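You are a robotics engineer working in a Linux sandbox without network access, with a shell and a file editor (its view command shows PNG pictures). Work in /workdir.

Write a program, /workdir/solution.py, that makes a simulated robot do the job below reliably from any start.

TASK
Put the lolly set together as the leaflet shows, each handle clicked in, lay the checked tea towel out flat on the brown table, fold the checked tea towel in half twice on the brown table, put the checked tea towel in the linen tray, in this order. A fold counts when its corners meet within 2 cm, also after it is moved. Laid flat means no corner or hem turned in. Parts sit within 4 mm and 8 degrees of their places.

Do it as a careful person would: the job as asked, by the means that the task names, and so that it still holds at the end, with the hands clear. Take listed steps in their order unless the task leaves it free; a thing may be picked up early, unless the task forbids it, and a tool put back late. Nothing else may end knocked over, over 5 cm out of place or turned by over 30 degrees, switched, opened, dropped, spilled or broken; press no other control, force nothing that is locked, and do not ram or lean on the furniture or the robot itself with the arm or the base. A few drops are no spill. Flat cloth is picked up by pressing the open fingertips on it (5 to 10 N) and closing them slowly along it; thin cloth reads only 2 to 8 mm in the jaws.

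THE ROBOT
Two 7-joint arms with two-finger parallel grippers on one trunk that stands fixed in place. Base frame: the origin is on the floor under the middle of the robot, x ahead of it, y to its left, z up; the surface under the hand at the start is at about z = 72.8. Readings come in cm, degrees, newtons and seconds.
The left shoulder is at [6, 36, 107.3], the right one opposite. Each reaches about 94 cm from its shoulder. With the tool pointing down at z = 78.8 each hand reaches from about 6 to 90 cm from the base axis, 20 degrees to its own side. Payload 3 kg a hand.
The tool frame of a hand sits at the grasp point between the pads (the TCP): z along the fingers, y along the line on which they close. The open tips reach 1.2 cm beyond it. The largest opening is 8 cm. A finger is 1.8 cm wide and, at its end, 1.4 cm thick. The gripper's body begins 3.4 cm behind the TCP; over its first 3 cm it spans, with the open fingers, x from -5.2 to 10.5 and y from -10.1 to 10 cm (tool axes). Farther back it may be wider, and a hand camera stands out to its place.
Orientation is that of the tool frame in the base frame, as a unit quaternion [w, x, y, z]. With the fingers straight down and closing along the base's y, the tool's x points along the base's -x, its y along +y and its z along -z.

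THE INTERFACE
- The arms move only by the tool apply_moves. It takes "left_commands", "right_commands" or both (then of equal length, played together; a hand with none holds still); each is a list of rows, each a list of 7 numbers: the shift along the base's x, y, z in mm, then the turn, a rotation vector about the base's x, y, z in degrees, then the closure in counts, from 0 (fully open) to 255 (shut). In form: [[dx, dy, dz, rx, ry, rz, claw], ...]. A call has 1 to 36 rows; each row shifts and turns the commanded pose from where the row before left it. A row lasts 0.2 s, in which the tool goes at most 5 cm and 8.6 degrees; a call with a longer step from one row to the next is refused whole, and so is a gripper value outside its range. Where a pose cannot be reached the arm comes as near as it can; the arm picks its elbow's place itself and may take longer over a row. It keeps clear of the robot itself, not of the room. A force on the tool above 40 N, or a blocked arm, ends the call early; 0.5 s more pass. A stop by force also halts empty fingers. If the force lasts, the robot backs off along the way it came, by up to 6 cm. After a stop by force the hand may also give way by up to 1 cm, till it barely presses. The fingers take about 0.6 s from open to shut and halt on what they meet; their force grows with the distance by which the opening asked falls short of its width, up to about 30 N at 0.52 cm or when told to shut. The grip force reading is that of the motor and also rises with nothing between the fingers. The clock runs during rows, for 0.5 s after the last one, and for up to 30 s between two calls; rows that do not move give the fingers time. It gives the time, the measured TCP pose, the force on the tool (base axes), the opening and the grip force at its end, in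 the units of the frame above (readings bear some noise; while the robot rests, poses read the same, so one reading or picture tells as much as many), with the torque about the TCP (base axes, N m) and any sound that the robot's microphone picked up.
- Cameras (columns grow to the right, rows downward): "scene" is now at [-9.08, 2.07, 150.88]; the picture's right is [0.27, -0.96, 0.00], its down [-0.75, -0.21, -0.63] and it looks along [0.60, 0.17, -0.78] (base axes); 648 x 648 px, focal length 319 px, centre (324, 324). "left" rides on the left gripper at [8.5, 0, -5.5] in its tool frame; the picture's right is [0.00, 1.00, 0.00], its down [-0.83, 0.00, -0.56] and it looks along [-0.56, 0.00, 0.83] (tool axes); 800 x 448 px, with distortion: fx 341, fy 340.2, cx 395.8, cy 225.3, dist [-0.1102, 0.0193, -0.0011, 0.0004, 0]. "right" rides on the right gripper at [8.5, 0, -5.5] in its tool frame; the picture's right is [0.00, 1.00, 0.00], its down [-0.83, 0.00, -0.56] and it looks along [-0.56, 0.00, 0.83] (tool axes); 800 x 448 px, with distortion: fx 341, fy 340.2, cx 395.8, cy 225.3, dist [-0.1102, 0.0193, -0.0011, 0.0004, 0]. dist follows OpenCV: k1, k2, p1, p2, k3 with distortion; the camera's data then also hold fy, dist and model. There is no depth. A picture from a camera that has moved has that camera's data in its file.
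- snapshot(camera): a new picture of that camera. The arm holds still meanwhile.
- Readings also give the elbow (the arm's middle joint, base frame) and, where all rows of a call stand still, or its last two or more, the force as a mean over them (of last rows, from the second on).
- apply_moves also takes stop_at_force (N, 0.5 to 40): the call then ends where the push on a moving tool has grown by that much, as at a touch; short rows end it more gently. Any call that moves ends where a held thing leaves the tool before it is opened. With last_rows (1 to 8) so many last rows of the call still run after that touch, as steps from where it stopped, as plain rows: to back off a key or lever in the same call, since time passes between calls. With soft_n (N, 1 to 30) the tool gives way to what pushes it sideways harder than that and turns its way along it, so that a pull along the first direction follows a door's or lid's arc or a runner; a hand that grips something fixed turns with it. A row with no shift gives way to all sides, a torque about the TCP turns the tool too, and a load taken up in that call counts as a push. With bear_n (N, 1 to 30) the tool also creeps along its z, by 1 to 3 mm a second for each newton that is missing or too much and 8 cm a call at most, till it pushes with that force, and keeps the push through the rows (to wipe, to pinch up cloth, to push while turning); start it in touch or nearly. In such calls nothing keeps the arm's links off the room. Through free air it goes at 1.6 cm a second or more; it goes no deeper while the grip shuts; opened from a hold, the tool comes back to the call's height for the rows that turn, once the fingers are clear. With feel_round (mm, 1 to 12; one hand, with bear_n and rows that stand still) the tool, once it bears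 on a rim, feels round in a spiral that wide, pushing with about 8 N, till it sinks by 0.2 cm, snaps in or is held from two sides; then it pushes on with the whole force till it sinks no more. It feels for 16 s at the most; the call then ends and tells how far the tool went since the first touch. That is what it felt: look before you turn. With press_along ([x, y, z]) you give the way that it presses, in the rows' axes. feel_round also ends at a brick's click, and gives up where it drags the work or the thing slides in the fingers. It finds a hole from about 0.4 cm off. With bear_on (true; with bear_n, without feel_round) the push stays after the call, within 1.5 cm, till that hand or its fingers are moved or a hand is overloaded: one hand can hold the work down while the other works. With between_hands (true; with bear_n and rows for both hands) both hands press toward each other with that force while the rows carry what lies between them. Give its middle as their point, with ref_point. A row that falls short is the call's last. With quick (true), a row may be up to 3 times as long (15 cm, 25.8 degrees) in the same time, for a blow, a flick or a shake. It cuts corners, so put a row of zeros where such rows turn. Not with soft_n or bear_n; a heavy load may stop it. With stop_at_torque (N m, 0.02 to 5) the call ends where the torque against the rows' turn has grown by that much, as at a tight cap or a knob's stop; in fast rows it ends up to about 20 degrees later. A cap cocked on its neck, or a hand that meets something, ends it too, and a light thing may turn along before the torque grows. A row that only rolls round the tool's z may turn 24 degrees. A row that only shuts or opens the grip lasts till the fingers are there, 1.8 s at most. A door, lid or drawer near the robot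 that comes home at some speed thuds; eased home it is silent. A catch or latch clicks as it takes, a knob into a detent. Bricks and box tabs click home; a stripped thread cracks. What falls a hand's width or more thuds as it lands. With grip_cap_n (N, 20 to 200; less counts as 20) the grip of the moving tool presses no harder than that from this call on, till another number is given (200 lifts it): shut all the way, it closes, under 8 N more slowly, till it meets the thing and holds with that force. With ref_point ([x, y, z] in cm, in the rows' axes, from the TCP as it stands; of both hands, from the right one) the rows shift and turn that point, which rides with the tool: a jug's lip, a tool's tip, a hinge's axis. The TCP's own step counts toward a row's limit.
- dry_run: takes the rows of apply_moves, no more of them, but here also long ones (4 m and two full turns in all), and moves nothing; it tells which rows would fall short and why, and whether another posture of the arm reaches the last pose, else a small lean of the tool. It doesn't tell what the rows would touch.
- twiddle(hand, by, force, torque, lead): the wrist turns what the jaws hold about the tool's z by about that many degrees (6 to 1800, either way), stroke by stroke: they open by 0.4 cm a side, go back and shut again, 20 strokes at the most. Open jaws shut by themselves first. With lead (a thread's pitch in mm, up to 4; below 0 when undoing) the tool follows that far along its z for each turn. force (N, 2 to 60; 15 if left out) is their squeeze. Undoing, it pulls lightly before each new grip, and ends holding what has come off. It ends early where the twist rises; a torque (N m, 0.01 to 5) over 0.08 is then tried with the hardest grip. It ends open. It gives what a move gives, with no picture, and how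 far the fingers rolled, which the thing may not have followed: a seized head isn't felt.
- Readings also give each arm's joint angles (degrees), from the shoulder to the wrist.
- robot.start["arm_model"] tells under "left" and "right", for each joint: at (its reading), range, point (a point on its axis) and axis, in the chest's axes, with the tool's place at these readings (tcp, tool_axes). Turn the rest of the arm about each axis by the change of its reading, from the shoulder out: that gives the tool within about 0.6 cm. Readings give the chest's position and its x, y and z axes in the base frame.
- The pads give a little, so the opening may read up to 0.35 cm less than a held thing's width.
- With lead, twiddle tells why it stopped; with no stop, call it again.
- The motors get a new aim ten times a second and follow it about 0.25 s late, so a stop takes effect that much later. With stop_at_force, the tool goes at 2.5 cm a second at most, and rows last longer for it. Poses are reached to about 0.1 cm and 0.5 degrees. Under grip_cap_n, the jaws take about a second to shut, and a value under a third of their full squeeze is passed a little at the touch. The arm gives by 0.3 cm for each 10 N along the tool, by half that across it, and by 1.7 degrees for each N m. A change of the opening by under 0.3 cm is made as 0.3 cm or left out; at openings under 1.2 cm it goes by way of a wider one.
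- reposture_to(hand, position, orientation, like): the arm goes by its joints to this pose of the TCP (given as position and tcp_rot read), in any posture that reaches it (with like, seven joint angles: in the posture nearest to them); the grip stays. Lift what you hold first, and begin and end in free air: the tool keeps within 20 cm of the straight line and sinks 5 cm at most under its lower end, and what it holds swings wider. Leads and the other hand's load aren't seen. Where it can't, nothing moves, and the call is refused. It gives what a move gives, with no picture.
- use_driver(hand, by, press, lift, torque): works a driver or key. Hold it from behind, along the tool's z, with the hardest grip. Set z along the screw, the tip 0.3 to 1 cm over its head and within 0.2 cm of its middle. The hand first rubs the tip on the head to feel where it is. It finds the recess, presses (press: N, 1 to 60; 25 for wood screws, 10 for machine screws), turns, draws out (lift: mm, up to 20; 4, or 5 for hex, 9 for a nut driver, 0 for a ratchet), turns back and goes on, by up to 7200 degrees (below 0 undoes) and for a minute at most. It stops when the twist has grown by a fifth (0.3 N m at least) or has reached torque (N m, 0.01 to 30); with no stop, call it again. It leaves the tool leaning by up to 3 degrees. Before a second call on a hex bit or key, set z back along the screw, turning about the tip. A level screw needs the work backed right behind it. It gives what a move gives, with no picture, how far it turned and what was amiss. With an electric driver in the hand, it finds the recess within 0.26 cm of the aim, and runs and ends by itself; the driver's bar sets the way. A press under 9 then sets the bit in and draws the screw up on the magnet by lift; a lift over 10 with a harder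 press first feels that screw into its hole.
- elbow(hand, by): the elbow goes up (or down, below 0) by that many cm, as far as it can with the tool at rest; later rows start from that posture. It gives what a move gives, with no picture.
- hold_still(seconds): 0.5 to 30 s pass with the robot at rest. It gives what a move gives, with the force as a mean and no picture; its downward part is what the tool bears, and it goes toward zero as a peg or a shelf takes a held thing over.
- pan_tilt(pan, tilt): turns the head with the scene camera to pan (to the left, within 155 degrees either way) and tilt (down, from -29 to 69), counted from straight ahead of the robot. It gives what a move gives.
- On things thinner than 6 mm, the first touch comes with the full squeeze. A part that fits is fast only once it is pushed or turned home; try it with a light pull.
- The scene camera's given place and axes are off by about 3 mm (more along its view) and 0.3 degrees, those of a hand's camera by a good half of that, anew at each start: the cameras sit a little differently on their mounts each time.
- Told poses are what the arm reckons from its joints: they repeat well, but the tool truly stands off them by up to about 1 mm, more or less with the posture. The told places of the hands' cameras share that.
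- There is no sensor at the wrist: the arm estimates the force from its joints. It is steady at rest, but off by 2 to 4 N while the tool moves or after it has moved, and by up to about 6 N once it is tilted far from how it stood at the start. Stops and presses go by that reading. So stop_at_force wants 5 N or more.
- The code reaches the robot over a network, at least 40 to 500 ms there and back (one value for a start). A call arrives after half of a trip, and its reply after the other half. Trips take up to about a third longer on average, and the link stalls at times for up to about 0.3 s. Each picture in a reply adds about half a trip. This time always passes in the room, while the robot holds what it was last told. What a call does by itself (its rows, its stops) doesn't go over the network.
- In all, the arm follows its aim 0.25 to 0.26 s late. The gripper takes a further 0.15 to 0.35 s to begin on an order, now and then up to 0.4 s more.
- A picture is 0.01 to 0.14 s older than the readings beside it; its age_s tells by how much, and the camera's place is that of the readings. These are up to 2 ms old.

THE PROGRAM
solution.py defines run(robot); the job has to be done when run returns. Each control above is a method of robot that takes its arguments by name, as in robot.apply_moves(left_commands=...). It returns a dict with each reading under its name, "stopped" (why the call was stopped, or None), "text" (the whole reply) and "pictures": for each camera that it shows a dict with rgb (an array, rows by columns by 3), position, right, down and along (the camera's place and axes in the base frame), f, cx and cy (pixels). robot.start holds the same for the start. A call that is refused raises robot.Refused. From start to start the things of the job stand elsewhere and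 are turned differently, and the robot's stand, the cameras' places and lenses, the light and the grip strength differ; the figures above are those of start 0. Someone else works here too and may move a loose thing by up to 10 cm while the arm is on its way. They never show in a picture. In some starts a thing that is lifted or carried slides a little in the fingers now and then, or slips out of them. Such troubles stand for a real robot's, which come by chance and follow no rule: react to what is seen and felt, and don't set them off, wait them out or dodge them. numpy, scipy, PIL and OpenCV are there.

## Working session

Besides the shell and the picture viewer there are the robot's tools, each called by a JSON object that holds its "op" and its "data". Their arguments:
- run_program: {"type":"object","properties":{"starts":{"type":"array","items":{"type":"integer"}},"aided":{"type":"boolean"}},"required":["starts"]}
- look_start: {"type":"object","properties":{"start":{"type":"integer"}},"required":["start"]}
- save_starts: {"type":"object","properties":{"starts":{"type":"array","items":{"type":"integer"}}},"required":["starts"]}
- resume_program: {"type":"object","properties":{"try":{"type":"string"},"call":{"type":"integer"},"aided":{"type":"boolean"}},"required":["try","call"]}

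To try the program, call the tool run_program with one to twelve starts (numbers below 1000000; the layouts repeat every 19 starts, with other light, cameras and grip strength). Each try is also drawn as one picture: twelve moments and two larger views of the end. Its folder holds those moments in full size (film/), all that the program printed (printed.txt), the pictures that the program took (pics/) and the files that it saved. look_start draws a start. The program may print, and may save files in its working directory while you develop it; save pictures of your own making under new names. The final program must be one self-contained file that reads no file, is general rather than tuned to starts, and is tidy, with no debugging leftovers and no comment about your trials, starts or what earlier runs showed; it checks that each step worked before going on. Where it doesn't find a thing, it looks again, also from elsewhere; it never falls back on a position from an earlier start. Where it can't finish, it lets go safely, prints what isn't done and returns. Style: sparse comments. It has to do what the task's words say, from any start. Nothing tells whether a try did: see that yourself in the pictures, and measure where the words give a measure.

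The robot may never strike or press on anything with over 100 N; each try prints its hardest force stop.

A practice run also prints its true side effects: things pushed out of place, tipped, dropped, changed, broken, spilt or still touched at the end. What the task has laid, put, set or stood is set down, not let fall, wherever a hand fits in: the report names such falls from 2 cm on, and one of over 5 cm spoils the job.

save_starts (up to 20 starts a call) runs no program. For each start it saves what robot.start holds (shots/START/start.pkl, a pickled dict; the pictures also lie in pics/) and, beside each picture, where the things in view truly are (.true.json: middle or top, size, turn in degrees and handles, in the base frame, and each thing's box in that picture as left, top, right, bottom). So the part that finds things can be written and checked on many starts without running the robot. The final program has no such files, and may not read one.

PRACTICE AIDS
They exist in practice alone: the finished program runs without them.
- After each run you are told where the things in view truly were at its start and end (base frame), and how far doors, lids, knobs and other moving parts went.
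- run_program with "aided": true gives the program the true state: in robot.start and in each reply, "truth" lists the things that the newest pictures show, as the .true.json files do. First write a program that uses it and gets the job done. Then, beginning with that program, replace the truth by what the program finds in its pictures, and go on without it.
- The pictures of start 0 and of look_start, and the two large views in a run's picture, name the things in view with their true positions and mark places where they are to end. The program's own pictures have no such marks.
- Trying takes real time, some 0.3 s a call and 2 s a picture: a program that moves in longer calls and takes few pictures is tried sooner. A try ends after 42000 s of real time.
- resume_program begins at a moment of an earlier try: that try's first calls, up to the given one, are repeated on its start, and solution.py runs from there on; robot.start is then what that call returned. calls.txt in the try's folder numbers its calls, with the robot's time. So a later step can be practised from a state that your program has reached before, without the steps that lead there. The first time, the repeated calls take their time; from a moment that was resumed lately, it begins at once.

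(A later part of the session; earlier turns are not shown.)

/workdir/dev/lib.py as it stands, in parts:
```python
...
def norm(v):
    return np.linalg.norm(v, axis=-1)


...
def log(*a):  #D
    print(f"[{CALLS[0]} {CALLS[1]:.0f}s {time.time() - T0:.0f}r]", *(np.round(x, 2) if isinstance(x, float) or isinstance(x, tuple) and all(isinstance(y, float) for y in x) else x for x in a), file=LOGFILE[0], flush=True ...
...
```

```bash
cd /workdir; for s in 20 21 26 27 36 37 49; do grep -hE "taut|STRIP|EDGE" runs/114_start$s/log.txt | sed -E 's/ [0-9]+s [0-9]+r//' | head -4 | cut -c1-150; done; cd dev;  python3 v4.py 4 400 "\] STRIP |STRIPPED|EDGE|SHEET" 114_start20:0-4 114_start21:0-4 114_start49:0-4 114_start47:0-4 2>&1 | tail -3
```

```text
[382]    taut 44.03 [0.3 1.4 1.  2.  4.8]
[384] STRIP -25.0,-20.1,37.5 -21.6,-22.0,9.4 -27.7,20.0,5.4 -26.3,21.6,37.6 0.11 tcp [-26.5  21.7  37.5] [-26.5 -21.7  37.4]
[386] STRIPPED 13.4,-20.0,9.1 -9.5,-30.3,0.1 -16.0,20.4,1.6 12.1,21.5,9.1 0.76 tcp [11.9 21.6  9. ] [ 12.  -21.6   9. ]
[389] EDGE 23.4,-19.8,36.0 24.9,-22.1,7.6 21.7,20.4,3.2 22.1,21.4,36.0 0.13 tcp [22.  21.6 35.9] [ 22.  -21.6  35.9]
[376]    taut 42.8 [-0.4  0.8  2.3  6.5]
[378] STRIP -23.5,-19.3,37.5 -18.0,-21.7,9.4 -22.6,22.2,5.1 -25.3,21.3,37.4 0.1 tcp [-25.   20.9  37.3] [-25.  -20.9  37.4]
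[380] STRIPPED 14.9,-19.2,9.1 -7.6,-28.8,0.9 -14.3,21.7,0.1 13.1,21.1,9.0 0.76 tcp [13.4 20.8  9. ] [ 13.4 -20.8   9. ]
[383] EDGE 23.4,-19.1,36.8 29.2,-21.3,8.9 22.9,20.7,3.5 21.6,21.0,35.9 0.12 tcp [21.9 20.7 35.8] [ 21.9 -20.7  36.3]
[370]    taut 43.87 [-0.8  0.1  0.1  2.1  6.7]
[372] STRIP -24.4,-19.8,35.9 -24.0,-23.5,14.3 -24.1,20.2,5.6 -25.4,21.8,37.5 0.11 tcp [-25.   21.5  37.4] [-25.  -21.4  37.5]
[374] STRIPPED 14.2,-19.5,7.5 -0.2,-29.0,0.2 -13.4,20.2,0.1 12.9,21.5,9.2 0.66 tcp [13.3 21.2  9.1] [ 13.4 -21.3   9. ]
[377] EDGE 22.7,-19.6,34.4 23.5,-23.9,13.0 19.9,21.7,7.0 21.8,21.6,36.9 0.12 tcp [22.  21.3 37.1] [ 22.  -21.3  35.9]
[358]    taut 43.91 [-0.2  0.2  0.9  2.4  7.8]
[360] STRIP -23.9,-20.7,37.9 -19.1,-23.4,8.8 -29.1,20.8,6.0 -24.9,21.7,39.0 0.14 tcp [-24.5  21.3  37.4] [-24.5 -21.3  37.4]
[362] STRIPPED 14.6,-20.6,9.6 1.0,-18.1,0.1 -14.1,21.5,0.2 13.5,21.7,10.6 0.65 tcp [13.8 21.2  9.1] [ 13.9 -21.2   9. ]
[365] EDGE 22.6,-20.4,36.6 25.2,-24.4,7.8 18.1,21.2,4.8 21.2,21.7,37.7 0.14 tcp [21.9 21.2 36.2] [ 22.  -21.1  36. ]
[384]    taut 43.96 [-2.  -2.1 -0.5  1.2  4.8]
[386] STRIP -25.2,-20.7,34.1 -21.3,-25.2,8.8 -22.3,21.4,6.0 -25.1,21.7,38.8 0.13 tcp [-25.   21.7  37.4] [-24.9 -21.7  37.4]
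[388] STRIPPED 12.2,-20.4,6.5 1.8,-19.2,0.1 -14.6,19.5,0.1 13.4,21.6,10.4 0.65 tcp [13.4 21.6  9. ] [ 13.3 -21.6   9. ]
[391] EDGE 21.9,-20.2,33.8 26.1,-23.7,8.9 24.8,19.2,4.2 22.0,21.4,37.3 0.13 tcp [22.  21.4 35.8] [ 22.  -21.6  36.5]
[471]    taut 41.58 [-0.6  2.4  5.1]
[473] STRIP -26.9,-16.6,35.8 -28.3,-11.7,14.3 -23.4,17.4,4.4 -27.8,20.8,37.5 0.11 tcp [-27.5  20.5  37.4] [-27.5 -20.5  37.4]
[475] STRIPPED 11.1,-16.4,7.9 -6.9,-15.0,0.3 -17.0,16.1,0.1 10.6,20.6,9.2 0.64 tcp [10.9 20.3  9. ] [ 10.9 -20.3   9.1]
[478] EDGE 22.6,-16.5,34.4 25.0,-12.2,12.2 19.6,17.8,4.3 21.7,20.6,36.5 0.11 tcp [22.  20.3 36.6] [ 22.  -20.3  35.8]
[404]    taut 49.03 [1.8 2.  1.3 1.4 1.4 2.1 1.1 1.4 1.6]
[406] STRIP -21.5,-9.2,24.8 -18.6,-24.7,32.0 -22.4,25.1,38.0 -19.6,11.9,7.9 0.16 tcp [-21.9  24.6  37.4] [-22.  -24.5  37.3]
[408] STRIPPED 10.5,-10.1,0.0 19.9,-24.8,3.8 15.8,25.0,9.6 -3.6,8.3,2.7 0.3 tcp [16.3 24.5  9. ] [ 16.4 -24.4   9.1]
[411] EDGE 22.5,-9.6,23.5 25.6,-24.9,31.7 21.4,24.9,36.6 24.4,12.1,6.4 0.16 tcp [22.  24.5 36. ] [ 22.  -24.5  36.3]
```

View /workdir/dev/a.png

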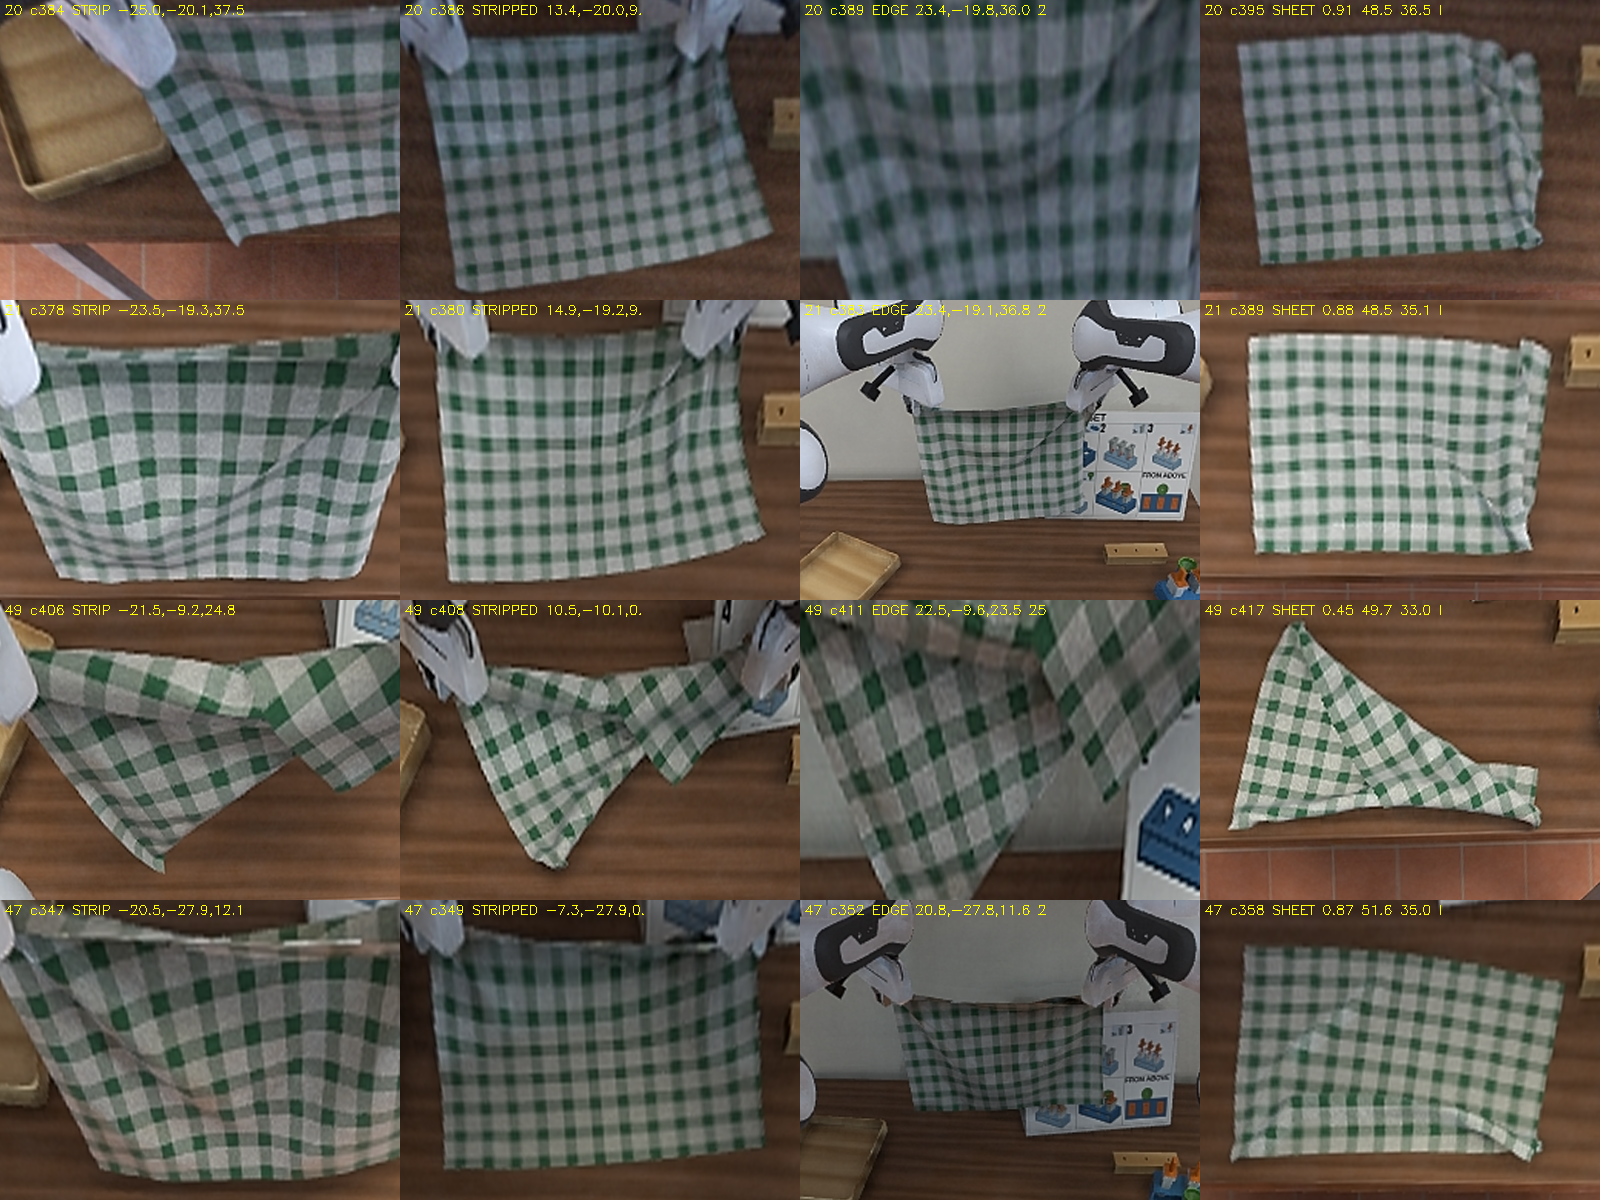

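```bash
cd /workdir; cat > dev/t13.py <<'E'
# per corner of nearly flat towels: lack / true displacement / true z
import re,glob,sys,numpy as np
P=lambda s,n:np.array([[float(v) for v in t.split(',')] for t in re.findall(r'(?<![\(\d,.-])'+','.join([r'-?\d+\.\d']*n)+r'(?![,\d\)])',s)])
for f in sorted(glob.glob(f'/workdir/runs/{sys.argv[1]}_start*/log.txt')):
    op='L'
    for l in open(f):
        for k,o in (('EDGE','L'),('IRON','I'),('WIPE','W'),('up 1','F')):
            if k in l: op=o
        if '] measured' in l and op!='F':
            M=P(l.split('sides')[0],2); T=P(l.split('|')[1].split('tcp')[0],3)
            v=np.array([float(v) for v in re.findall(r'-?\d+\.\d*',l.split('sides')[1].split('|')[0])])
            if len(T)<4 or (np.array([51.4,35.4]*2)-v[:4]).max()>2.8: continue
            T=T[[np.argmin(np.linalg.norm(T[:,:2]-m,axis=1)) for m in M]]
            print(f[23:-8],l.split()[0][1:],op,'  '.join('%.1f/%.1f/%.1f'%(a,np.linalg.norm(t[:2]-m),t[2]) for a,t,m in zip(v[4:],T,M)).replace('0.','.'))
E
python3 dev/t13.py 114
```

```text
20 533 L .0/.5/.8  1.1/1.5/.1  -.1/1.0/.1  .9/2.0/1.4
20 565 I .4/.5/.5  .2/.4/.1  .6/.4/.1  1.2/3.0/.9
20 584 W .4/.7/.5  .2/.1/.1  .4/.5/.1  .1/2.0/.8
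20 616 I -.1/.4/.5  .5/.9/.1  .3/.2/.1  1.3/3.2/.8
20 636 W .1/.2/.5  .6/.6/.1  .3/.2/.1  .2/1.8/.8
20 750 L .5/.6/.1  1.3/3.1/1.0  -1.2/1.2/.7  .3/.9/.1
20 782 I .8/.8/.1  .7/2.6/.6  -.1/.6/.1  .2/.4/.1
20 800 W .6/.3/.1  .9/2.7/.6  .0/.5/.1  .2/.7/.1
21 428 I -.0/.1/.1  .7/.7/.1  .3/.8/1.0  .7/.5/.1
21 554 L .4/.4/.1  .4/.8/1.2  .1/1.5/2.0  .7/2.4/.1
21 586 I .1/.3/.1  .1/.4/1.0  .3/1.2/1.5  .6/.5/.1
21 604 W .1/.3/.1  .1/.3/1.0  .1/.8/1.3  .6/.4/.1
23 404 L .1/.2/.2  .3/.2/.0  -1.6/1.7/.6  .2/1.3/.0
23 437 I .3/.3/.0  .8/1.0/.0  .3/.3/.0  -.0/.2/.0
23 455 W .3/.3/.0  .5/.9/.0  .3/.4/.0  .1/.2/.0
23 588 L .2/.3/.1  -.1/.3/.0  -1.0/.9/.0  .5/1.5/.0
23 620 I .3/.2/.2  .4/.8/.0  .6/.3/.0  .2/.0/.0
23 782 I -.0/.4/.5  2.9/5.5/.0  .6/.3/.0  .1/.2/.0
23 913 I .1/.2/.0  2.9/5.0/.0  -.2/.2/1.1  1.3/1.6/.0
23 942 W .7/.7/.0  1.1/3.0/.0  .0/.5/1.2  .5/.4/.0
25 492 I .8/.7/.0  1.5/3.8/.0  .7/.6/.0  .3/.2/.1
25 534 W .4/.1/.0  1.0/2.8/.0  .7/.5/.0  .3/.0/.1
25 568 I .3/.5/.0  1.8/3.7/.0  .7/.6/.0  .4/.4/.3
25 604 W .3/.3/.0  .8/2.9/.0  .6/.6/.0  .1/.2/.3
25 775 L .3/.2/.0  .5/.4/.0  -.3/.6/1.4  -2.2/1.6/1.7
25 808 I .6/.4/.0  .1/.7/.1  .3/.6/1.1  -.1/.2/.5
25 828 W .5/.4/.0  .1/.6/.1  .3/.5/1.1  -.2/.5/.2
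26 515 W .4/.3/.1  1.3/4.1/.1  .7/4.2/.1  .4/.3/.1
26 763 I .7/1.7/1.6  .1/.6/.1  .7/1.4/1.9  -.2/.4/1.4
26 782 W .8/1.8/1.6  .1/.4/.1  .1/.6/1.6  -.2/.4/1.4
32 546 L .2/.4/.6  1.1/2.9/-.0  -.6/.9/.9  -.5/.8/.9
32 579 I .0/.3/.2  1.5/3.2/-.0  .1/.2/.6  .6/.6/-.0
32 599 W -.1/.3/.2  -.0/1.9/-.0  .2/.3/.6  .5/.4/-.0
32 631 I .1/.0/.1  -.0/1.9/-.0  .1/.2/.6  .6/.3/.1
32 714 L .3/.6/1.1  .3/.3/-.0  1.4/2.3/1.2  -1.3/.9/1.3
32 746 I .7/1.0/1.1  .3/3.5/-.0  .5/.4/-.0  .3/.7/.1
32 774 W .4/.7/1.1  .4/3.8/-.0  .5/.4/-.0  .1/.6/.1
36 541 I -.0/.4/.1  1.4/1.9/.1  .1/.5/.7  1.0/1.5/1.1
36 572 W .2/.1/.1  1.3/2.3/.1  -.1/.7/.7  .1/.5/.9
37 738 L 1.1/2.5/2.3  .4/.3/.1  -.0/.7/.4  .0/.9/2.0
37 769 I 1.3/2.7/1.1  .7/.8/.1  .5/.8/.3  .1/.7/1.4
37 788 W .4/1.5/1.8  .8/.7/.1  .5/.7/.3  .1/.8/1.4
38 439 I 1.1/4.4/.1  -.0/.1/.6  .5/1.0/.2  .3/.3/.1
38 616 I .8/1.1/.2  -.1/.5/.1  .0/.7/1.3  .1/.4/.6
38 634 W .7/1.1/.2  -.1/.5/.1  -.0/.6/1.2  .1/.5/.6
38 812 I .6/1.2/1.1  -.1/.1/.5  .5/.5/.1  .3/.5/.6
47 395 I .1/.1/.0  1.4/3.2/.0  -.1/.4/.7  .4/.1/.0
47 413 W .1/.2/.0  .4/2.3/.0  -.1/.3/.7  .3/.1/.0
47 447 I .1/.2/.0  1.6/3.6/.0  -.1/.3/.6  .2/.4/.0
47 742 I .6/.4/.0  -.1/.1/.4  .6/.4/.0  .4/.3/.0
```

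```bash
cd /workdir; cat > dev/t14.py <<'E'
# per spread: far corners after laying, all corners after the first iron (lack/true displacement/z)
import re,glob,sys,numpy as np
P=lambda s,n:np.array([[float(v) for v in t.split(',')] for t in re.findall(r'(?<![\(\d,.-])'+','.join([r'-?\d+\.\d']*n)+r'(?![,\d\)])',s)])
for f in sorted(glob.glob(f'/workdir/runs/{sys.argv[1]}_start*/log.txt')):
    op=None; seq=''; out=[]
    for l in open(f):
        w=l.split('] ')[1].split() if '] ' in l else ['']
        if not w: continue
        if w[0]=='pinch' and w[2]=='w': seq+=w[1][0]
        if w[0]=='taut': t=float(w[1])
        if w[0]=='EDGE': op='L'; out and print(*out); out=[f[23:-8],l.split()[0][1:],seq[-4:].rjust(4),'t%.0f'%t]; seq=''
        if w[0]=='TROUBLE': seq=''; op=None
        if w[0]=='IRON': op={'L':'I','l':'I'}.get(op)
        if w[0] in('WIPE','up'): op=None
        if w[0]=='measured' and op in('L','I'):
            M=P(l.split('sides')[0],2); T=P(l.split('|')[1].split('tcp')[0],3)
            v=np.array([float(v) for v in re.findall(r'-?\d+\.\d*',l.split('sides')[1].split('|')[0])])
            if len(T)<4: continue
            T=T[[np.argmin(np.linalg.norm(T[:,:2]-m,axis=1)) for m in M]]; n=2 if op=='L' else 4
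            out+=[op,'%.1f'%v[0],' '.join('%.1f/%.1f/%.1f'%(a,np.linalg.norm(t[:2]-m),t[2]) for a,t,m in zip(v[4:4+n],T,M)).replace('0.','.')]; op=op.lower()
    out and print(*out)
E
python3 dev/t14.py 114; python3 dev/t14.py 111
```

```text
20 389  rll t44 L 47.3 .2/.1/.1 2.9/3.4/.1 I 38.1 1.1/3.5/.1 -.1/5.6/.2 -.9/.1/1.4 .5/.3/.1
20 520  rlr t49 L 51.8 .0/.5/.8 1.1/1.5/.1 I 51.0 .4/.5/.5 .2/.4/.1 .6/.4/.1 1.2/3.0/.9
20 738 lrll t49 L 52.3 .5/.6/.1 1.3/3.1/1.0 I 50.6 .8/.8/.1 .7/2.6/.6 -.1/.6/.1 .2/.4/.1
21 383  rll t43 L 49.3 .7/.7/.1 .3/.4/.1 I 50.5 -.0/.1/.1 .7/.7/.1 .3/.8/1.0 .7/.5/.1
21 542 rlrl t49 L 52.0 .4/.4/.1 .4/.8/1.2 I 51.5 .1/.3/.1 .1/.4/1.0 .3/1.2/1.5 .6/.5/.1
21 719 rlrr t49
23 392  rlr t49 L 52.0 .1/.2/.2 .3/.2/.0 I 50.7 .3/.3/.0 .8/1.0/.0 .3/.3/.0 -.0/.2/.0
23 576 lrll t49 L 51.6 .2/.3/.1 -.1/.3/.0 I 51.2 .3/.2/.2 .4/.8/.0 .6/.3/.0 .2/.0/.0
23 739 lrll t49 I 50.0 -.0/.4/.5 2.9/5.5/.0 .6/.3/.0 .1/.2/.0
23 869 rlrr t45 I 50.4 .1/.2/.0 2.9/5.0/.0 -.2/.2/1.1 1.3/1.6/.0
25 447 lrll t49 L 50.3 .2/.1/.0 .8/2.9/.0 I 50.4 .8/.7/.0 1.5/3.8/.0 .7/.6/.0 .3/.2/.1
25 668  lrl t49
25 762 lrlr t49 L 52.0 .3/.2/.0 .5/.4/.0 I 51.5 .6/.4/.0 .1/.7/.1 .3/.6/1.1 -.1/.2/.5
26 377  rll t44 L 50.4 .1/.1/.1 2.0/2.9/.1 I 49.6 .1/.1/.1 1.6/4.4/.1 .3/1.7/.1 .3/.3/.1
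26 572  rlr t44 L 48.6 1.9/8.5/.1 1.2/3.4/.1 I 46.4 -.1/5.4/.1 1.1/2.3/.1 .2/.4/.1 1.0/1.0/.1
26 719  lrr t49 L 52.1 .7/1.3/1.4 .8/.8/.1 I 52.2 .7/1.7/1.6 .1/.6/.1 .7/1.4/1.9 -.2/.4/1.4
27 365  rll t44 L 49.4 .6/.3/.2 .3/1.7/.2 I 49.3 .6/.5/.1 -.3/.3/.5 .1/3.4/.1 .5/.1/.1
27 537  rlr t49 L 52.0 .9/1.6/1.5 .1/.5/1.2
32 403 lrll t49 L 51.4 -.0/.1/.8 .7/.8/-.0
32 534  rlr t49 L 52.0 .2/.4/.6 1.1/2.9/-.0 I 51.9 .0/.3/.2 1.5/3.2/-.0 .1/.2/.6 .6/.6/-.0
32 701 rrll t49 L 52.1 .3/.6/1.1 .3/.3/-.0 I 48.7 .7/1.0/1.1 .3/3.5/-.0 .5/.4/-.0 .3/.7/.1
32 951 lrll t49 L 50.0 .3/.8/1.5 1.1/1.2/-.0
36 391  rll t44 L 47.7 .2/.2/.4 1.5/1.8/.3 I 50.0 -.0/.1/.3 .7/.7/.2 -.1/5.0/.1 .1/.1/.1
36 495  rlr t45 L 51.8 .5/.3/.1 .6/.4/.1 I 51.2 -.0/.4/.1 1.4/1.9/.1 .1/.5/.7 1.0/1.5/1.1
36 646 lrll t46 I 43.0 1.0/4.1/.1 2.0/11.0/.1 -.2/2.8/.1 .4/.2/.2
37 478  rll t42 L 44.6 .2/.2/.3 2.3/13.9/.1 I 40.0 .2/.1/.5 -.1/1.7/.1 -.7/4.9/.1 .1/.4/.1
37 725 lrll t49 L 53.0 1.1/2.5/2.3 .4/.3/.1 I 51.8 1.3/2.7/1.1 .7/.8/.1 .5/.8/.3 .1/.7/1.4
37 984 rlll t45
38 399 lrll t49 I 48.7 1.1/4.4/.1 -.0/.1/.6 .5/1.0/.2 .3/.3/.1
38 571 lrll t49 L 52.6 .4/.6/.1 .7/.5/.1 I 50.5 .8/1.1/.2 -.1/.5/.1 .0/.7/1.3 .1/.4/.6
38 768 lrlr t49 L 52.3 .2/1.2/1.2 .3/.5/.8 I 51.9 .6/1.2/1.1 -.1/.1/.5 .5/.5/.1 .3/.5/.6
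47 352  lrl t49 L 52.1 .4/.3/.0 .4/.1/.0 I 51.0 .1/.1/.0 1.4/3.2/.0 -.1/.4/.7 .4/.1/.0
47 549 lllr t49 L 51.2 .3/4.8/.0 -.1/.2/.0 I 51.3 -.2/3.2/.0 -.0/.1/.0 .3/.3/.0 1.4/6.9/.0
47 699 lrll t49 L 52.2 .7/.7/.0 .5/.4/.4 I 51.6 .6/.4/.0 -.1/.1/.4 .6/.4/.0 .4/.3/.0
47 983 rlrr t49
49 411 lrll t49
49 477  rll t49
49 542  rll t49
49 719 lrlr t46 L 46.7 1.7/8.5/.2 1.1/.9/.0 I 44.6 .9/7.5/.2 -2.7/1.9/.0 .1/.4/.0 .1/2.4/2.7
17 414  rll t43 L 49.1 .4/.1/.2 2.7/3.4/1.5 I 47.8 .3/.2/.3 -.2/.3/.0 1.6/5.9/.0 .7/.5/.0
22 385  rll t49 L 51.4 .3/.4/.0 .9/3.5/.0 I 51.2 .2/.3/.0 .6/.4/.0 .6/.2/.1 .1/.9/1.5
24 409  lrl t49 L 52.5 .5/.9/1.0 .4/.8/.5 I 51.2 -.1/.3/.5 .4/.7/.2 .1/.2/.5 .2/.4/.4
24 608 rrlr t49 L 52.1 .3/.4/.3 .1/.2/.6 I 51.3 -.2/.0/.4 .5/.9/.3 -.1/.7/1.6 .5/.7/.8
25 402 rlrl t49 L 51.9 .2/1.8/.0 .4/2.3/.0 I 51.9 -.1/2.0/.0 .3/1.6/.0 .7/.8/.6 .6/.6/.0
25 653  rll t49 L 52.1 .1/2.1/.0 .3/1.9/.0 I 51.5 -.0/2.3/.0 .2/1.6/.0 .4/.3/.6 .3/.4/.0
31 403 rlrr t49 L 51.8 .2/.1/.0 .1/.5/.8 I 51.9 .4/.1/.0 .6/.4/.2 -.3/.4/1.0 .2/.3/.0
32 439  rlr t49 L 51.4 1.6/3.4/.0 -.1/.4/1.0 I 52.1 1.3/2.5/.0 -.1/.6/.5 .2/.3/.5 .7/.8/.0
33 455 rlll t41 L 49.1 .1/.1/.0 .6/.3/.1 I 50.1 .1/.4/.0 1.1/1.7/.0 -.1/.1/.6 .8/.8/.0
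33 657 lrlr t49 L 51.9 .4/.2/.0 .1/.2/.5 I 51.6 .4/.4/.0 .1/.2/.6 -.5/.3/.7 2.4/5.7/.3
34 458  lrl t49 L 51.4 .3/.2/.0 -.1/.1/.0 I 51.0 .1/.4/.0 .7/.6/.0 .5/.3/.0 .1/.2/.3
48 544 rlrr t49
49 376  lrr t49 L 51.3 .2/.2/.0 .4/.7/.0 I 52.1 -.0/.4/.0 -.1/4.0/.0 .2/.3/.0 .2/.4/.3
49 607  rll t49 L 51.9 .2/.1/.3 1.9/3.4/.0 I 51.6 -.0/.1/.3 -.2/2.8/.0 .0/.1/.0 .3/.2/.1
```

```bash
cd /workdir; wc -l src/*.py; cat src/32_towel.py
```

```text
   280 src/00_core.py
    44 src/01_dev.py
   145 src/05_rig.py
   182 src/10_vision.py
    83 src/12_models.py
    90 src/14_fit.py
   208 src/16_world.py
   300 src/18_room.py
    86 src/20_grasps.py
   455 src/22_lolly.py
   108 src/30_cloth.py
   395 src/32_towel.py
   109 src/33_flat.py
   107 src/34_fold.py
   201 src/35_rim.py
    45 src/36_stow.py
    53 src/90_run.py
     7 src/95_dev.py
  2898 total
# ---------------------------------------------------------------- handling the towel

class Stance:
    """How a hand stands on the towel to pinch up a ridge."""

    def __init__(self, cost, tool, joints, turn):
        self.cost, self.tool, self.joints, self.turn = cost, tool, joints, turn


def heeled(tool, way):
    """The tool tipped by a degree, so that its rear finger stands lower."""
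    return frame(tool[:3, 3], Rotation.from_rotvec(np.cross(way, Z), degrees=True).as_matrix() @ tool[:3, :3])


class Towel:
    """Moves of the hands on the towel, about a clear site on the table.

    A grip is a spot, the way that the pinched ridge runs from it and the opening of the jaws.
    """

    ROLL_ROOM = 80

    def __init__(self, room):
        self.room, self.rig, self.held = room, room.rig, room.pinched
        self.site = room.towel_site()
        self.edge = -(inverse(room.table.pose) @ self.site)[0, 3]
        self.centre = float(np.clip(-self.site[1, 3], -8, 8))

    def near(self):
        """How far ahead the near hem is to lie, so that the hands still get at the far one."""
        nears = np.linspace(self.edge - 0.7, max(self.edge + 3, -2 - SHORT / 2), 5)
        return min(nears, key=lambda near: self.pinch_plan(self.hem_grips(apply(self.site, CORNERS + (near + SHORT / 2 + 1.5) * X)))[0] - near / 4)

    @property
    def apart(self):
        return norm(self.tips("left") - self.tips("right"))

    @property
    def pull(self):
        return (self.rig.force("right") - self.rig.force("left")) @ self.way(0, 1) / 2

    def at(self, ahead, left, height=0.0):
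        return apply(self.site, [ahead, left, height])

    def way(self, ahead, left, up=0.0):
        return self.site[:3, :3] @ unit([ahead, left, up])

    def tips(self, hand):
        return backed(self.rig.pose(hand), -TIP)[:3, 3]

    def overview(self):
        self.room.park()
        for turn in (0, 25, -25):
            self.rig.turn_head(bearing(self.at(9, 0)) + turn, 50)
            picture = self.rig.look("scene")
            self.room.heap = find_heap(picture, self.room.table)
            with contextlib.suppress(Failure):
                return Outline(self.room, picture)
        raise Failure("the towel is not on the table")

    def close_view(self, hand, target, inward, distance, height=0.2):
        stances = self.stances(hand, target + 2 * inward, inward, 6.0)
        yaw = bearing(inward) + (stances[0].turn if stances else 0)
        pictures = self.room.look_at(hand, target + 0.2 * distance * heading(yaw), distance, [yaw], lean=-18)
        if not pictures:
            raise Failure(f"the {hand} camera cannot be brought over the towel")
        return Outline(self.room, pictures[0], height)

    def stances(self, hand, spot, ridge, width, *motions):
        room, arm, options = self.room, self.rig.arms[hand], list(itertools.product((0, 180), (0, 12, -12, 24, -24, 35, -35)))
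        tools = [backed(down(spot, bearing(ridge) + turn, lean), TIP) for turn, lean in options]
        tools = [shifted(tool, (room.z - fingers(tool, width)[0].lowest) * Z) for tool in tools]
        joints, slack = arm.solve(tools)
        for motion in (*motions, *(frame(6 * Z) @ motion for motion in (np.eye(4), *motions[-1:]))):
            slack = np.minimum(slack, arm.solve(motion @ tools, joints)[1])
        points, found = room.obstacles(), []
        for (turn, lean), tool, q, spare in zip(options, tools, joints, slack):
            if spare > 4:
                parts = [part for motion in (np.eye(4), *motions) for part in hand_parts(motion @ tool, width)]
                free = min(clearance(parts, points), room.arm_room(hand, q, points), parts[-1].lowest - room.z - 1)
                cost = abs(lean) / 40 + turn / 900 + max(20 - spare, 0) / 20 + max(self.ROLL_ROOM - arm.roll_room(q), 0) / 50
                found.append(Stance(cost + tightness(free, 1.0), tool, q, turn))
        return sorted((s for s in found if s.cost < np.inf), key=lambda s: s.cost)

    def together(self, choices):
        """The cost of the stances, one for each hand, that go together best, and those stances."""
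        best = np.inf, None
        for stances in itertools.product(*choices.values()):
            cost, plan = sum(s.cost for s in stances), dict(zip(choices, stances))
            if cost < best[0]:
                cost += tightness(self.room.room_between({h: plan[h].joints if h in plan else self.rig.joints(h) for h in HANDS}), 4.0)
                best = min(best, (cost, plan), key=lambda b: b[0])
        return best

    def pinch_plan(self, grips):
        return self.together({hand: self.stances(hand, *grip) for hand, grip in grips.items()})

    def touch(self, plan, widths):
        room, rig = self.room, self.rig
        if not plan:
            raise Failure("the hands cannot get at the towel")
        rig.asked.update(zip(plan, widths))
        room.travel({h: shifted(s.tool, 5 * Z) for h, s in plan.items()}, {h: s.joints for h, s in plan.items()})
        rig.move_both({h: shifted(s.tool, 1.3 * Z) for h, s in plan.items()}, speed=0.5, settle=0, stop_at_force=7)
        for hand, stance in plan.items():
            rig.probe(hand, shifted(stance.tool, -0.6 * Z), 0.16, 6)

    def pinch(self, grips, across=np.zeros(3)):
        """Pinches up ridges. Given the way across from the left hand, only the outer fingers move, and the cloth between them rests."""
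        rig, (_, plan) = self.rig, self.pinch_plan(grips)
        for hand, stance in (plan or {}).items():
            stance.tool = heeled(stance.tool, SIDE[hand] * across)
        self.touch(plan, [grip[2] for grip in grips.values()])
        touched = np.array([rig.place(h)[2] - s.tool[2, 3] for h, s in plan.items()])  #D
        self.work_on_cloth(plan, 0.0, across)
        rig.move_both({hand: shifted(rig.pose(hand), 0.8 * Z) for hand in plan})
        log("pinch", *plan, "w", np.array([g[2] for g in grips.values()]), "touch", touched, "lean", [(round(angle_between(s.tool[:3, 2], -Z)), s.turn) for s in plan.values()], [rig.opening(h) for h in plan])  #D
        self.held.update({hand: stance.turn for hand, stance in plan.items()})
        self.check_holds()

    def pinch_sides(self, grips, across=np.zeros(3)):
        """Pinches the flat towel with both hands; if either gets no thin ridge, it is smoothed out again."""
        try:
            self.pinch(grips, across)
        except Failure:
            if max(self.tips(hand)[2] for hand in HANDS) > self.room.z + 2:
                raise
        if len(self.held) == 2 and max(map(self.rig.opening, HANDS)) < 0.9:
            return True
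        log("MISSED")  #D
        self.held.clear()
        self.rig.move_both({hand: shifted(self.rig.pose(hand), -0.7 * Z) for hand in HANDS}, speed=0.3)
        self.work_on_cloth(HANDS, RIDGE + 1, across)
        self.lift_off()
        return False

    def work_on_cloth(self, hands, width, across):
        """Brings the jaws slowly to an opening while they bear on the cloth; the arms go a row behind them."""
        rig, rows = self.rig, {hand: [] for hand in hands}
        count = int(2 * max(abs(rig.asked[hand] - width) for hand in hands)) + 2
        for hand in hands:
            widths = np.pad(np.linspace(rig.asked[hand], width, count), (4, 2), "edge")
            for step, rig.asked[hand] in zip(np.diff(widths), widths[2:]):
                rows[hand].append(rig.row(hand, -step / 2 * SIDE[hand] * across))
        if rig.send(rows, bear_n=6, press_along=[0, 0, -1]):
            log("   SPIKE", rig.state["stopped"][:80])  #D
            rig.grip(hands, width)

    def check_holds(self):
        lost = [hand for hand in self.held if self.rig.opening(hand) < 0.06]
        for hand in lost:
            del self.held[hand]
        if lost:
            self.rig.grip(lost, 3.0)
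            raise Failure(f"the towel is not in the {lost[0]} hand")

    def holds(self, hand, point, ridge, last):
        """Stances that bring the fingertips to a point, those first in which the tool leans and turns least."""
        room, arm = self.room, self.rig.arms[hand]
        wished = down(point, bearing(ridge), 90 - angle_between(ridge, Z)) @ frame(R=rot(Z, last.turn))
        hinge = np.cross(point - arm.shoulder, Z)
        turns = np.array(list(itertools.product((0, 12, 25, 40, 55, 70, -15, -30, -45), (0, 25, -25, 55, -55, 95, -95, 140, -140))))
        tools = [backed(frame(point, rot(hinge, tilt) @ rot(Z, spin) @ wished[:3, :3]), TIP) for tilt, spin in turns]
        tools = [shifted(t, max(0.0, point[2] - min(f.lowest for f in fingers(t, 1.0))) * Z) for t in tools]
        joints, slack = arm.solve(tools, last.joints)
        if (slack > 3).mean() < 0.2:
            joints, slack = arm.solve(tools)
        costs = np.abs(turns) @ [1, 1.2] + 2 * np.maximum(16 - slack, 0) + np.maximum(np.abs(joints - last.joints).max(1) - 110, 0)
        points = room.obstacles()
        for k in np.argsort(costs):
            parts = hand_parts(tools[k], 1.0)
            if slack[k] > 3 and min(clearance(parts, points), room.arm_room(hand, joints[k], points), parts[-1].lowest - room.z) > 0.3:
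                yield Stance(costs[k] / 40, tools[k], joints[k], last.turn)

    def track(self, ways, plan):
        """Costs and stances along ways, whose stops are points for the fingertips with the way that the pinched ridge is to run."""
        for stops in zip(*ways.values()):
            cost, plan = self.together({h: itertools.islice(self.holds(h, *stop, plan[h]), 9) for h, stop in zip(ways, stops)})
            if plan is None:
                raise Failure("the arms cannot take the towel where it should go")
            yield cost, plan

    def carry(self, ways, speed=3.0, smooth=6, **options):
        track = list(self.track(ways, {h: Stance(0, self.rig.pose(h), self.rig.joints(h), self.held[h]) for h in ways}))
        goals = {hand: [plan[hand].tool for _, plan in track] for hand in ways}
        stopped = self.rig.move_both(goals, speed=speed, smooth=smooth, **options)
        self.check_holds()
        if not (stopped and options):
            self.room.check(stopped, {})
            self.room.go({hand: poses[-1] for hand, poses in goals.items() if not self.rig.is_at(hand, poses[-1])})

    def release(self, hands, width=6.0):
        hands = list(hands)
        self.rig.grip(hands, width, wait=3)
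        for hand in hands:
            self.held.pop(hand, None)
        self.room.go({hand: shifted(backed(self.rig.pose(hand), 2), 4 * Z) for hand in hands}, speed=1.5)

    def lift_off(self):
        self.rig.move_both({hand: shifted(self.rig.pose(hand), 5 * Z) for hand in HANDS}, speed=1.5)

    def put_down(self):
        """Lowers onto the table whatever the hands still hold of the towel."""
        for ahead in (4, 0, 8):
            with contextlib.suppress(Failure):
                self.check_holds()
                if self.held:
                    lefts = {h: -8 + 9 * SIDE[h] * (len(self.held) - 1) for h in self.held}
                    self.room.park(set(HANDS) - set(self.held))
                    self.carry({h: [(self.at(ahead, left, height), self.way(0, -SIDE[h]))
                                    for height in (max(self.tips(h)[2] - self.room.z, 38), 4)] for h, left in lefts.items()}, speed=2.0)
                break
        self.release(self.held) if self.held else None

    def hem_grips(self, corners, insets=(0, 0)):
        """Grips beside the corners of the far hem."""
        axes = midway(*corners[:2])[:3, :3]
        return {h: (end - axes @ [NIP, SIDE[h] * (RIDGE / 2 + 1.35 + inset), 0], -axes[:, 0], RIDGE)
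                for h, end, inset in zip(HANDS, corners, insets)}

    def tauten(self, most):
        """Draws the held hem straight without stretching it; returns half the distance that the hands are to keep."""
        pulls = [self.pull]  #D
        for goal in np.arange(most, self.apart + 0.3, -1.2)[::-1]:
            self.rig.move_both({h: shifted(self.rig.pose(h), (goal - self.apart) / 2 * self.way(0, SIDE[h])) for h in HANDS}, settle=2)
            pulls.append(self.pull)  #D
            if self.pull > 4.5:
                break
        log("   taut", self.apart, np.round(pulls, 1))  #D
        return self.apart / 2 - max(self.pull - 1.5, 0) / 8

    def middle_grips(self, corners, width, depth):
        """Both ways to give the hands the middles of two opposite sides."""
        ends = (corners[::2] + corners[1::2]) / 2
        line = unit(ends[1] - ends[0])
        grips = [(ends[0] + depth * line, line, width), (ends[1] - depth * line, -line, width)]
        return [dict(zip(HANDS, order)) for order in (grips, grips[::-1])]

    def close_ups(self, corners, height=0.2):
        """Looks closely at the corners, two with each hand; returns for each its outline and where its hems meet."""
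        self.room.park()
        grips = min(self.middle_grips(corners, 6.0, 0.0), key=lambda g: self.pinch_plan(g)[0])
        found, outlines, inwards = corners.copy(), [None] * 4, inwards_of(corners)
        for hand, (middle, line, _) in grips.items():
            self.room.park([OTHER[hand]])
            outline = self.close_view(hand, middle, line, 0.55 * norm(corners[0] - corners[1]), height)
            for k in np.argsort(norm(corners - middle))[:2]:
                outlines[k], found[k] = outline, outline.square(outline.corner_like(corners[k], inwards[k], 6.0).tip, inwards[k])
        true(self, f"measured {' '.join('%.1f,%.1f' % tuple(p[:2]) for p in apply(inverse(self.site), found))} sides {sides_of(found)} lacks {np.array([-o.reach(*c) for o, *c in zip(outlines, found, inwards)])} |")  #D
        return outlines, found


class Spreading(Towel):
    """Lets gravity find the corners, then lays the towel down by one long edge."""

    def spread(self):
        """Returns the corners of the towel once it lies flat."""
        self.unfold(self.overview())
        self.lay_out()
        return Flattening(self.room).flatten()

    def take_corner(self, hand, tip, inward, within):
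        for depth in (1.6, 2.0, 2.6):
            outline = self.close_view(hand, tip, inward, 18 + within)
            corner = outline.corner_like(tip, inward, within)
            true(self, f"corner {hand} {apply(inverse(self.site), corner.tip)[:2]} {bearing(corner.inward):.0f} angle {corner.angle:.0f} off {norm(corner.tip - tip):.1f} |", None)  #D
            spot, width = outline.span(corner, depth)
            others = set(self.held)
            try:
                return self.pinch({hand: (spot, corner.inward, min(width + 1.2, OPEN))})
            except Failure:
                if set(self.held) != others:
                    raise
                tip, inward = corner.tip, corner.inward
                self.room.go({hand: self.room.raised(self.rig.pose(hand), 7)})
        raise Failure(f"the {hand} hand gets no hold of the towel")

    def unfold(self, outline):
        hand = self.take_any(outline)
        for _ in range(7):
            length = self.take_lowest(hand)
            hand = OTHER[hand]
            if length > 44 and self.stretch() > DIAGONAL - 7:
                hand, corner = self.show_flaps()
                self.release([hand])
                return self.take_corner(hand, corner.tip, corner.inward, 7.0)
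        raise Failure("the towel does not come open")

    def take_any(self, outline):
        """An open towel is taken crosswise at a near corner, so that it comes down again with its far hem in front."""
        plans = [(self.pinch_plan({hand: (c.tip + 2 * c.inward, c.inward, OPEN)})[0] + abs(c.angle - 80) / 60
                  - 3 * (outline.area > 0.7 * LONG * SHORT and c.inward @ self.way(1, SIDE[hand]) > 0.7), hand, c)
                 for c in outline.corners(150) for hand in HANDS]
        for _, hand, corner in sorted(plans, key=lambda plan: plan[0])[:3]:
            with contextlib.suppress(Failure):
                self.room.park([OTHER[hand]])
                self.take_corner(hand, corner.tip, corner.inward, 7.0)
                return hand
        raise Failure("no corner of the towel can be taken")

    def take_lowest(self, hand):
        """Hangs the towel from one hand, trails its lowest corner on the table and takes that with the other.

        Returns how long the towel hung down.
        """
        other, side = OTHER[hand], SIDE[hand]
        inward = self.way(0, -side)
        if other in self.held:
            self.carry({h: [(self.at(0, self.centre + 14 * SIDE[h], 20 if h == hand else 10), self.way(0, -SIDE[h]))] for h in HANDS})
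            self.release([other])
        self.room.park([other])
        feet = [self.at(0, self.centre + side * left) for left in range(-14, 12, 2)]
        foot = next((f for f in feet if self.rig.arms[hand].span(f) < 80), feet[-1])
        self.carry({hand: [(at_height(self.rig.place(hand), self.room.z + 36), inward), (foot + (DIAGONAL + 3) * Z, inward)]})
        length = self.hanging_length(hand)
        true(self, f"hang {length:.1f} |", None)  #D
        self.carry({hand: [(foot - way * inward + max(length + height, 14) * Z, inward)
                           for way, height in ((0, 1), (28, -13), (42, -24))]}, speed=2.2)
        if abs(self.rig.joints(hand)[4]) > 110:
            # High up, the wrist may have gone round its straight posture.
            self.rig.reposture(hand, self.rig.pose(hand))
        rim = Outline(self.room, self.rig.look("scene")).points
        self.take_corner(other, rim[np.argmax(rim @ inward)], -inward, 8.0)
        return length

    def hanging_length(self, hand):
        picture, top = self.rig.look("scene"), self.rig.place(hand)
        with contextlib.suppress(Failure):
            outline = Outline(self.room, picture)
            if outline.area > 60:
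                heights = picture.on_plane(picture.project(outline.points), top, unit(at_height(top - picture.eye, 0)))[:, 2]
                return float(np.clip(top[2] - TIP - heights.min(), DIAGONAL / 2, DIAGONAL - 1))
        return DIAGONAL / 2

    def diagonal(self, *stops):
        return {h: [(self.at(ahead, self.centre / 2 + SIDE[h] * half, height), self.way(0, -SIDE[h])) for ahead, half, height in stops]
                for h in HANDS}

    def stretch(self):
        """Pulls the towel taut between the hands; returns their distance."""
        half = min(self.apart / 2, 21)
        self.carry(self.diagonal((0, half - 2, 28), (13, half, 37)))
        for _ in range(3):
            self.carry(self.diagonal((13, DIAGONAL / 2 - 2.5, 35)), stop_at_force=9)
            if not self.rig.state["stopped"] or self.pull > 2.5:
                break
        log("stretch", 2 * half, self.apart, self.pull, bool(self.rig.state["stopped"]))  #D
        return self.apart

    def show_flaps(self):
        """Draws the free corners of the diagonally held towel over the table's rim; returns the hand next to the upper one, and that corner."""
        self.carry(self.diagonal((self.edge - 6, 27.5, 35)), speed=2.0)
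        self.rig.rest(1.5)
        self.carry(self.diagonal((self.edge - 6, 27.5, 20)), speed=2.0, smooth=2)
        self.carry(self.diagonal((self.edge + 25, 27, 13), (self.edge + 31, 25.5, 7)), speed=2.0, smooth=3)
        outline = Outline(self.room, self.rig.look("scene"))
        upper = self.upper_flap(outline)
        for hand in (upper, OTHER[upper]):
            with contextlib.suppress(Failure):
                return hand, outline.corner_like(self.at(self.edge + 5, self.centre / 2 + 12 * SIDE[hand]), self.way(1, 0), 14.0)
        raise Failure("the towel shows no free corner")

    def upper_flap(self, outline):
        """Tells the upper flap by the slant of the stripes beyond the notch between the two free corners."""
        lanes = np.array([[self.at(self.edge + ahead, self.centre / 2 + left) for ahead in range(1, 25)] for left in range(-18, 19)])
        starts = np.cumprod(~outline.covers(lanes[:, :-1]), axis=1).sum(1)
        k = np.argmax(starts - np.maximum(np.minimum.accumulate(starts), np.minimum.accumulate(starts[::-1])[::-1])
                      - np.abs(np.arange(-18, 19)) / 8)
        notch = lanes[k, starts[k]]
        slant = wrap(outline.weave(notch + 7 * self.way(1, 0), 7) - bearing(self.way(1, 0)), 90)
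        true(self, f"flaps {slant:.0f} |", None)  #D
        return "right" if slant < 0 else "left"

    def long_edge(self, half, *stops):
        return {h: [(self.at(ahead, SIDE[h] * half, height), self.way(1, -SIDE[h])) for ahead, height in stops] for h in HANDS}

    def lay_out(self):
        """Hangs the towel from its long edge, strips its back over the table's rim and draws it onto the site from behind."""
        self.carry(self.long_edge(19.7, (-3, 25), (self.edge + 4, SHORT + 3)))
        half = self.tauten(LONG - 2.4)
        with contextlib.suppress(Failure):
            self.carry(self.long_edge(half, (self.edge - 3, SHORT + 2)), speed=2.0, smooth=3, settle=6)
            true(self, "STRIP")  #D
            self.carry(self.long_edge(half, (self.edge - 3, 22), (self.edge + 14, 10), (self.edge + SHORT, 9)), speed=2.5, smooth=3)
            true(self, "STRIPPED")  #D
        if len(self.held) < 2:
            raise Failure("the towel has slipped out of a hand")
        self.carry(self.long_edge(half, (18, 24), (22, SHORT + 0.5)), smooth=3)
        self.rig.rest(1.0)
        true(self, "EDGE")  #D
        self.carry(self.long_edge(half - 0.1, (14, SHORT - 5), (self.near + 5, 5), (self.near, 0.6)), speed=3.0, smooth=3)
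        self.release(HANDS)
```

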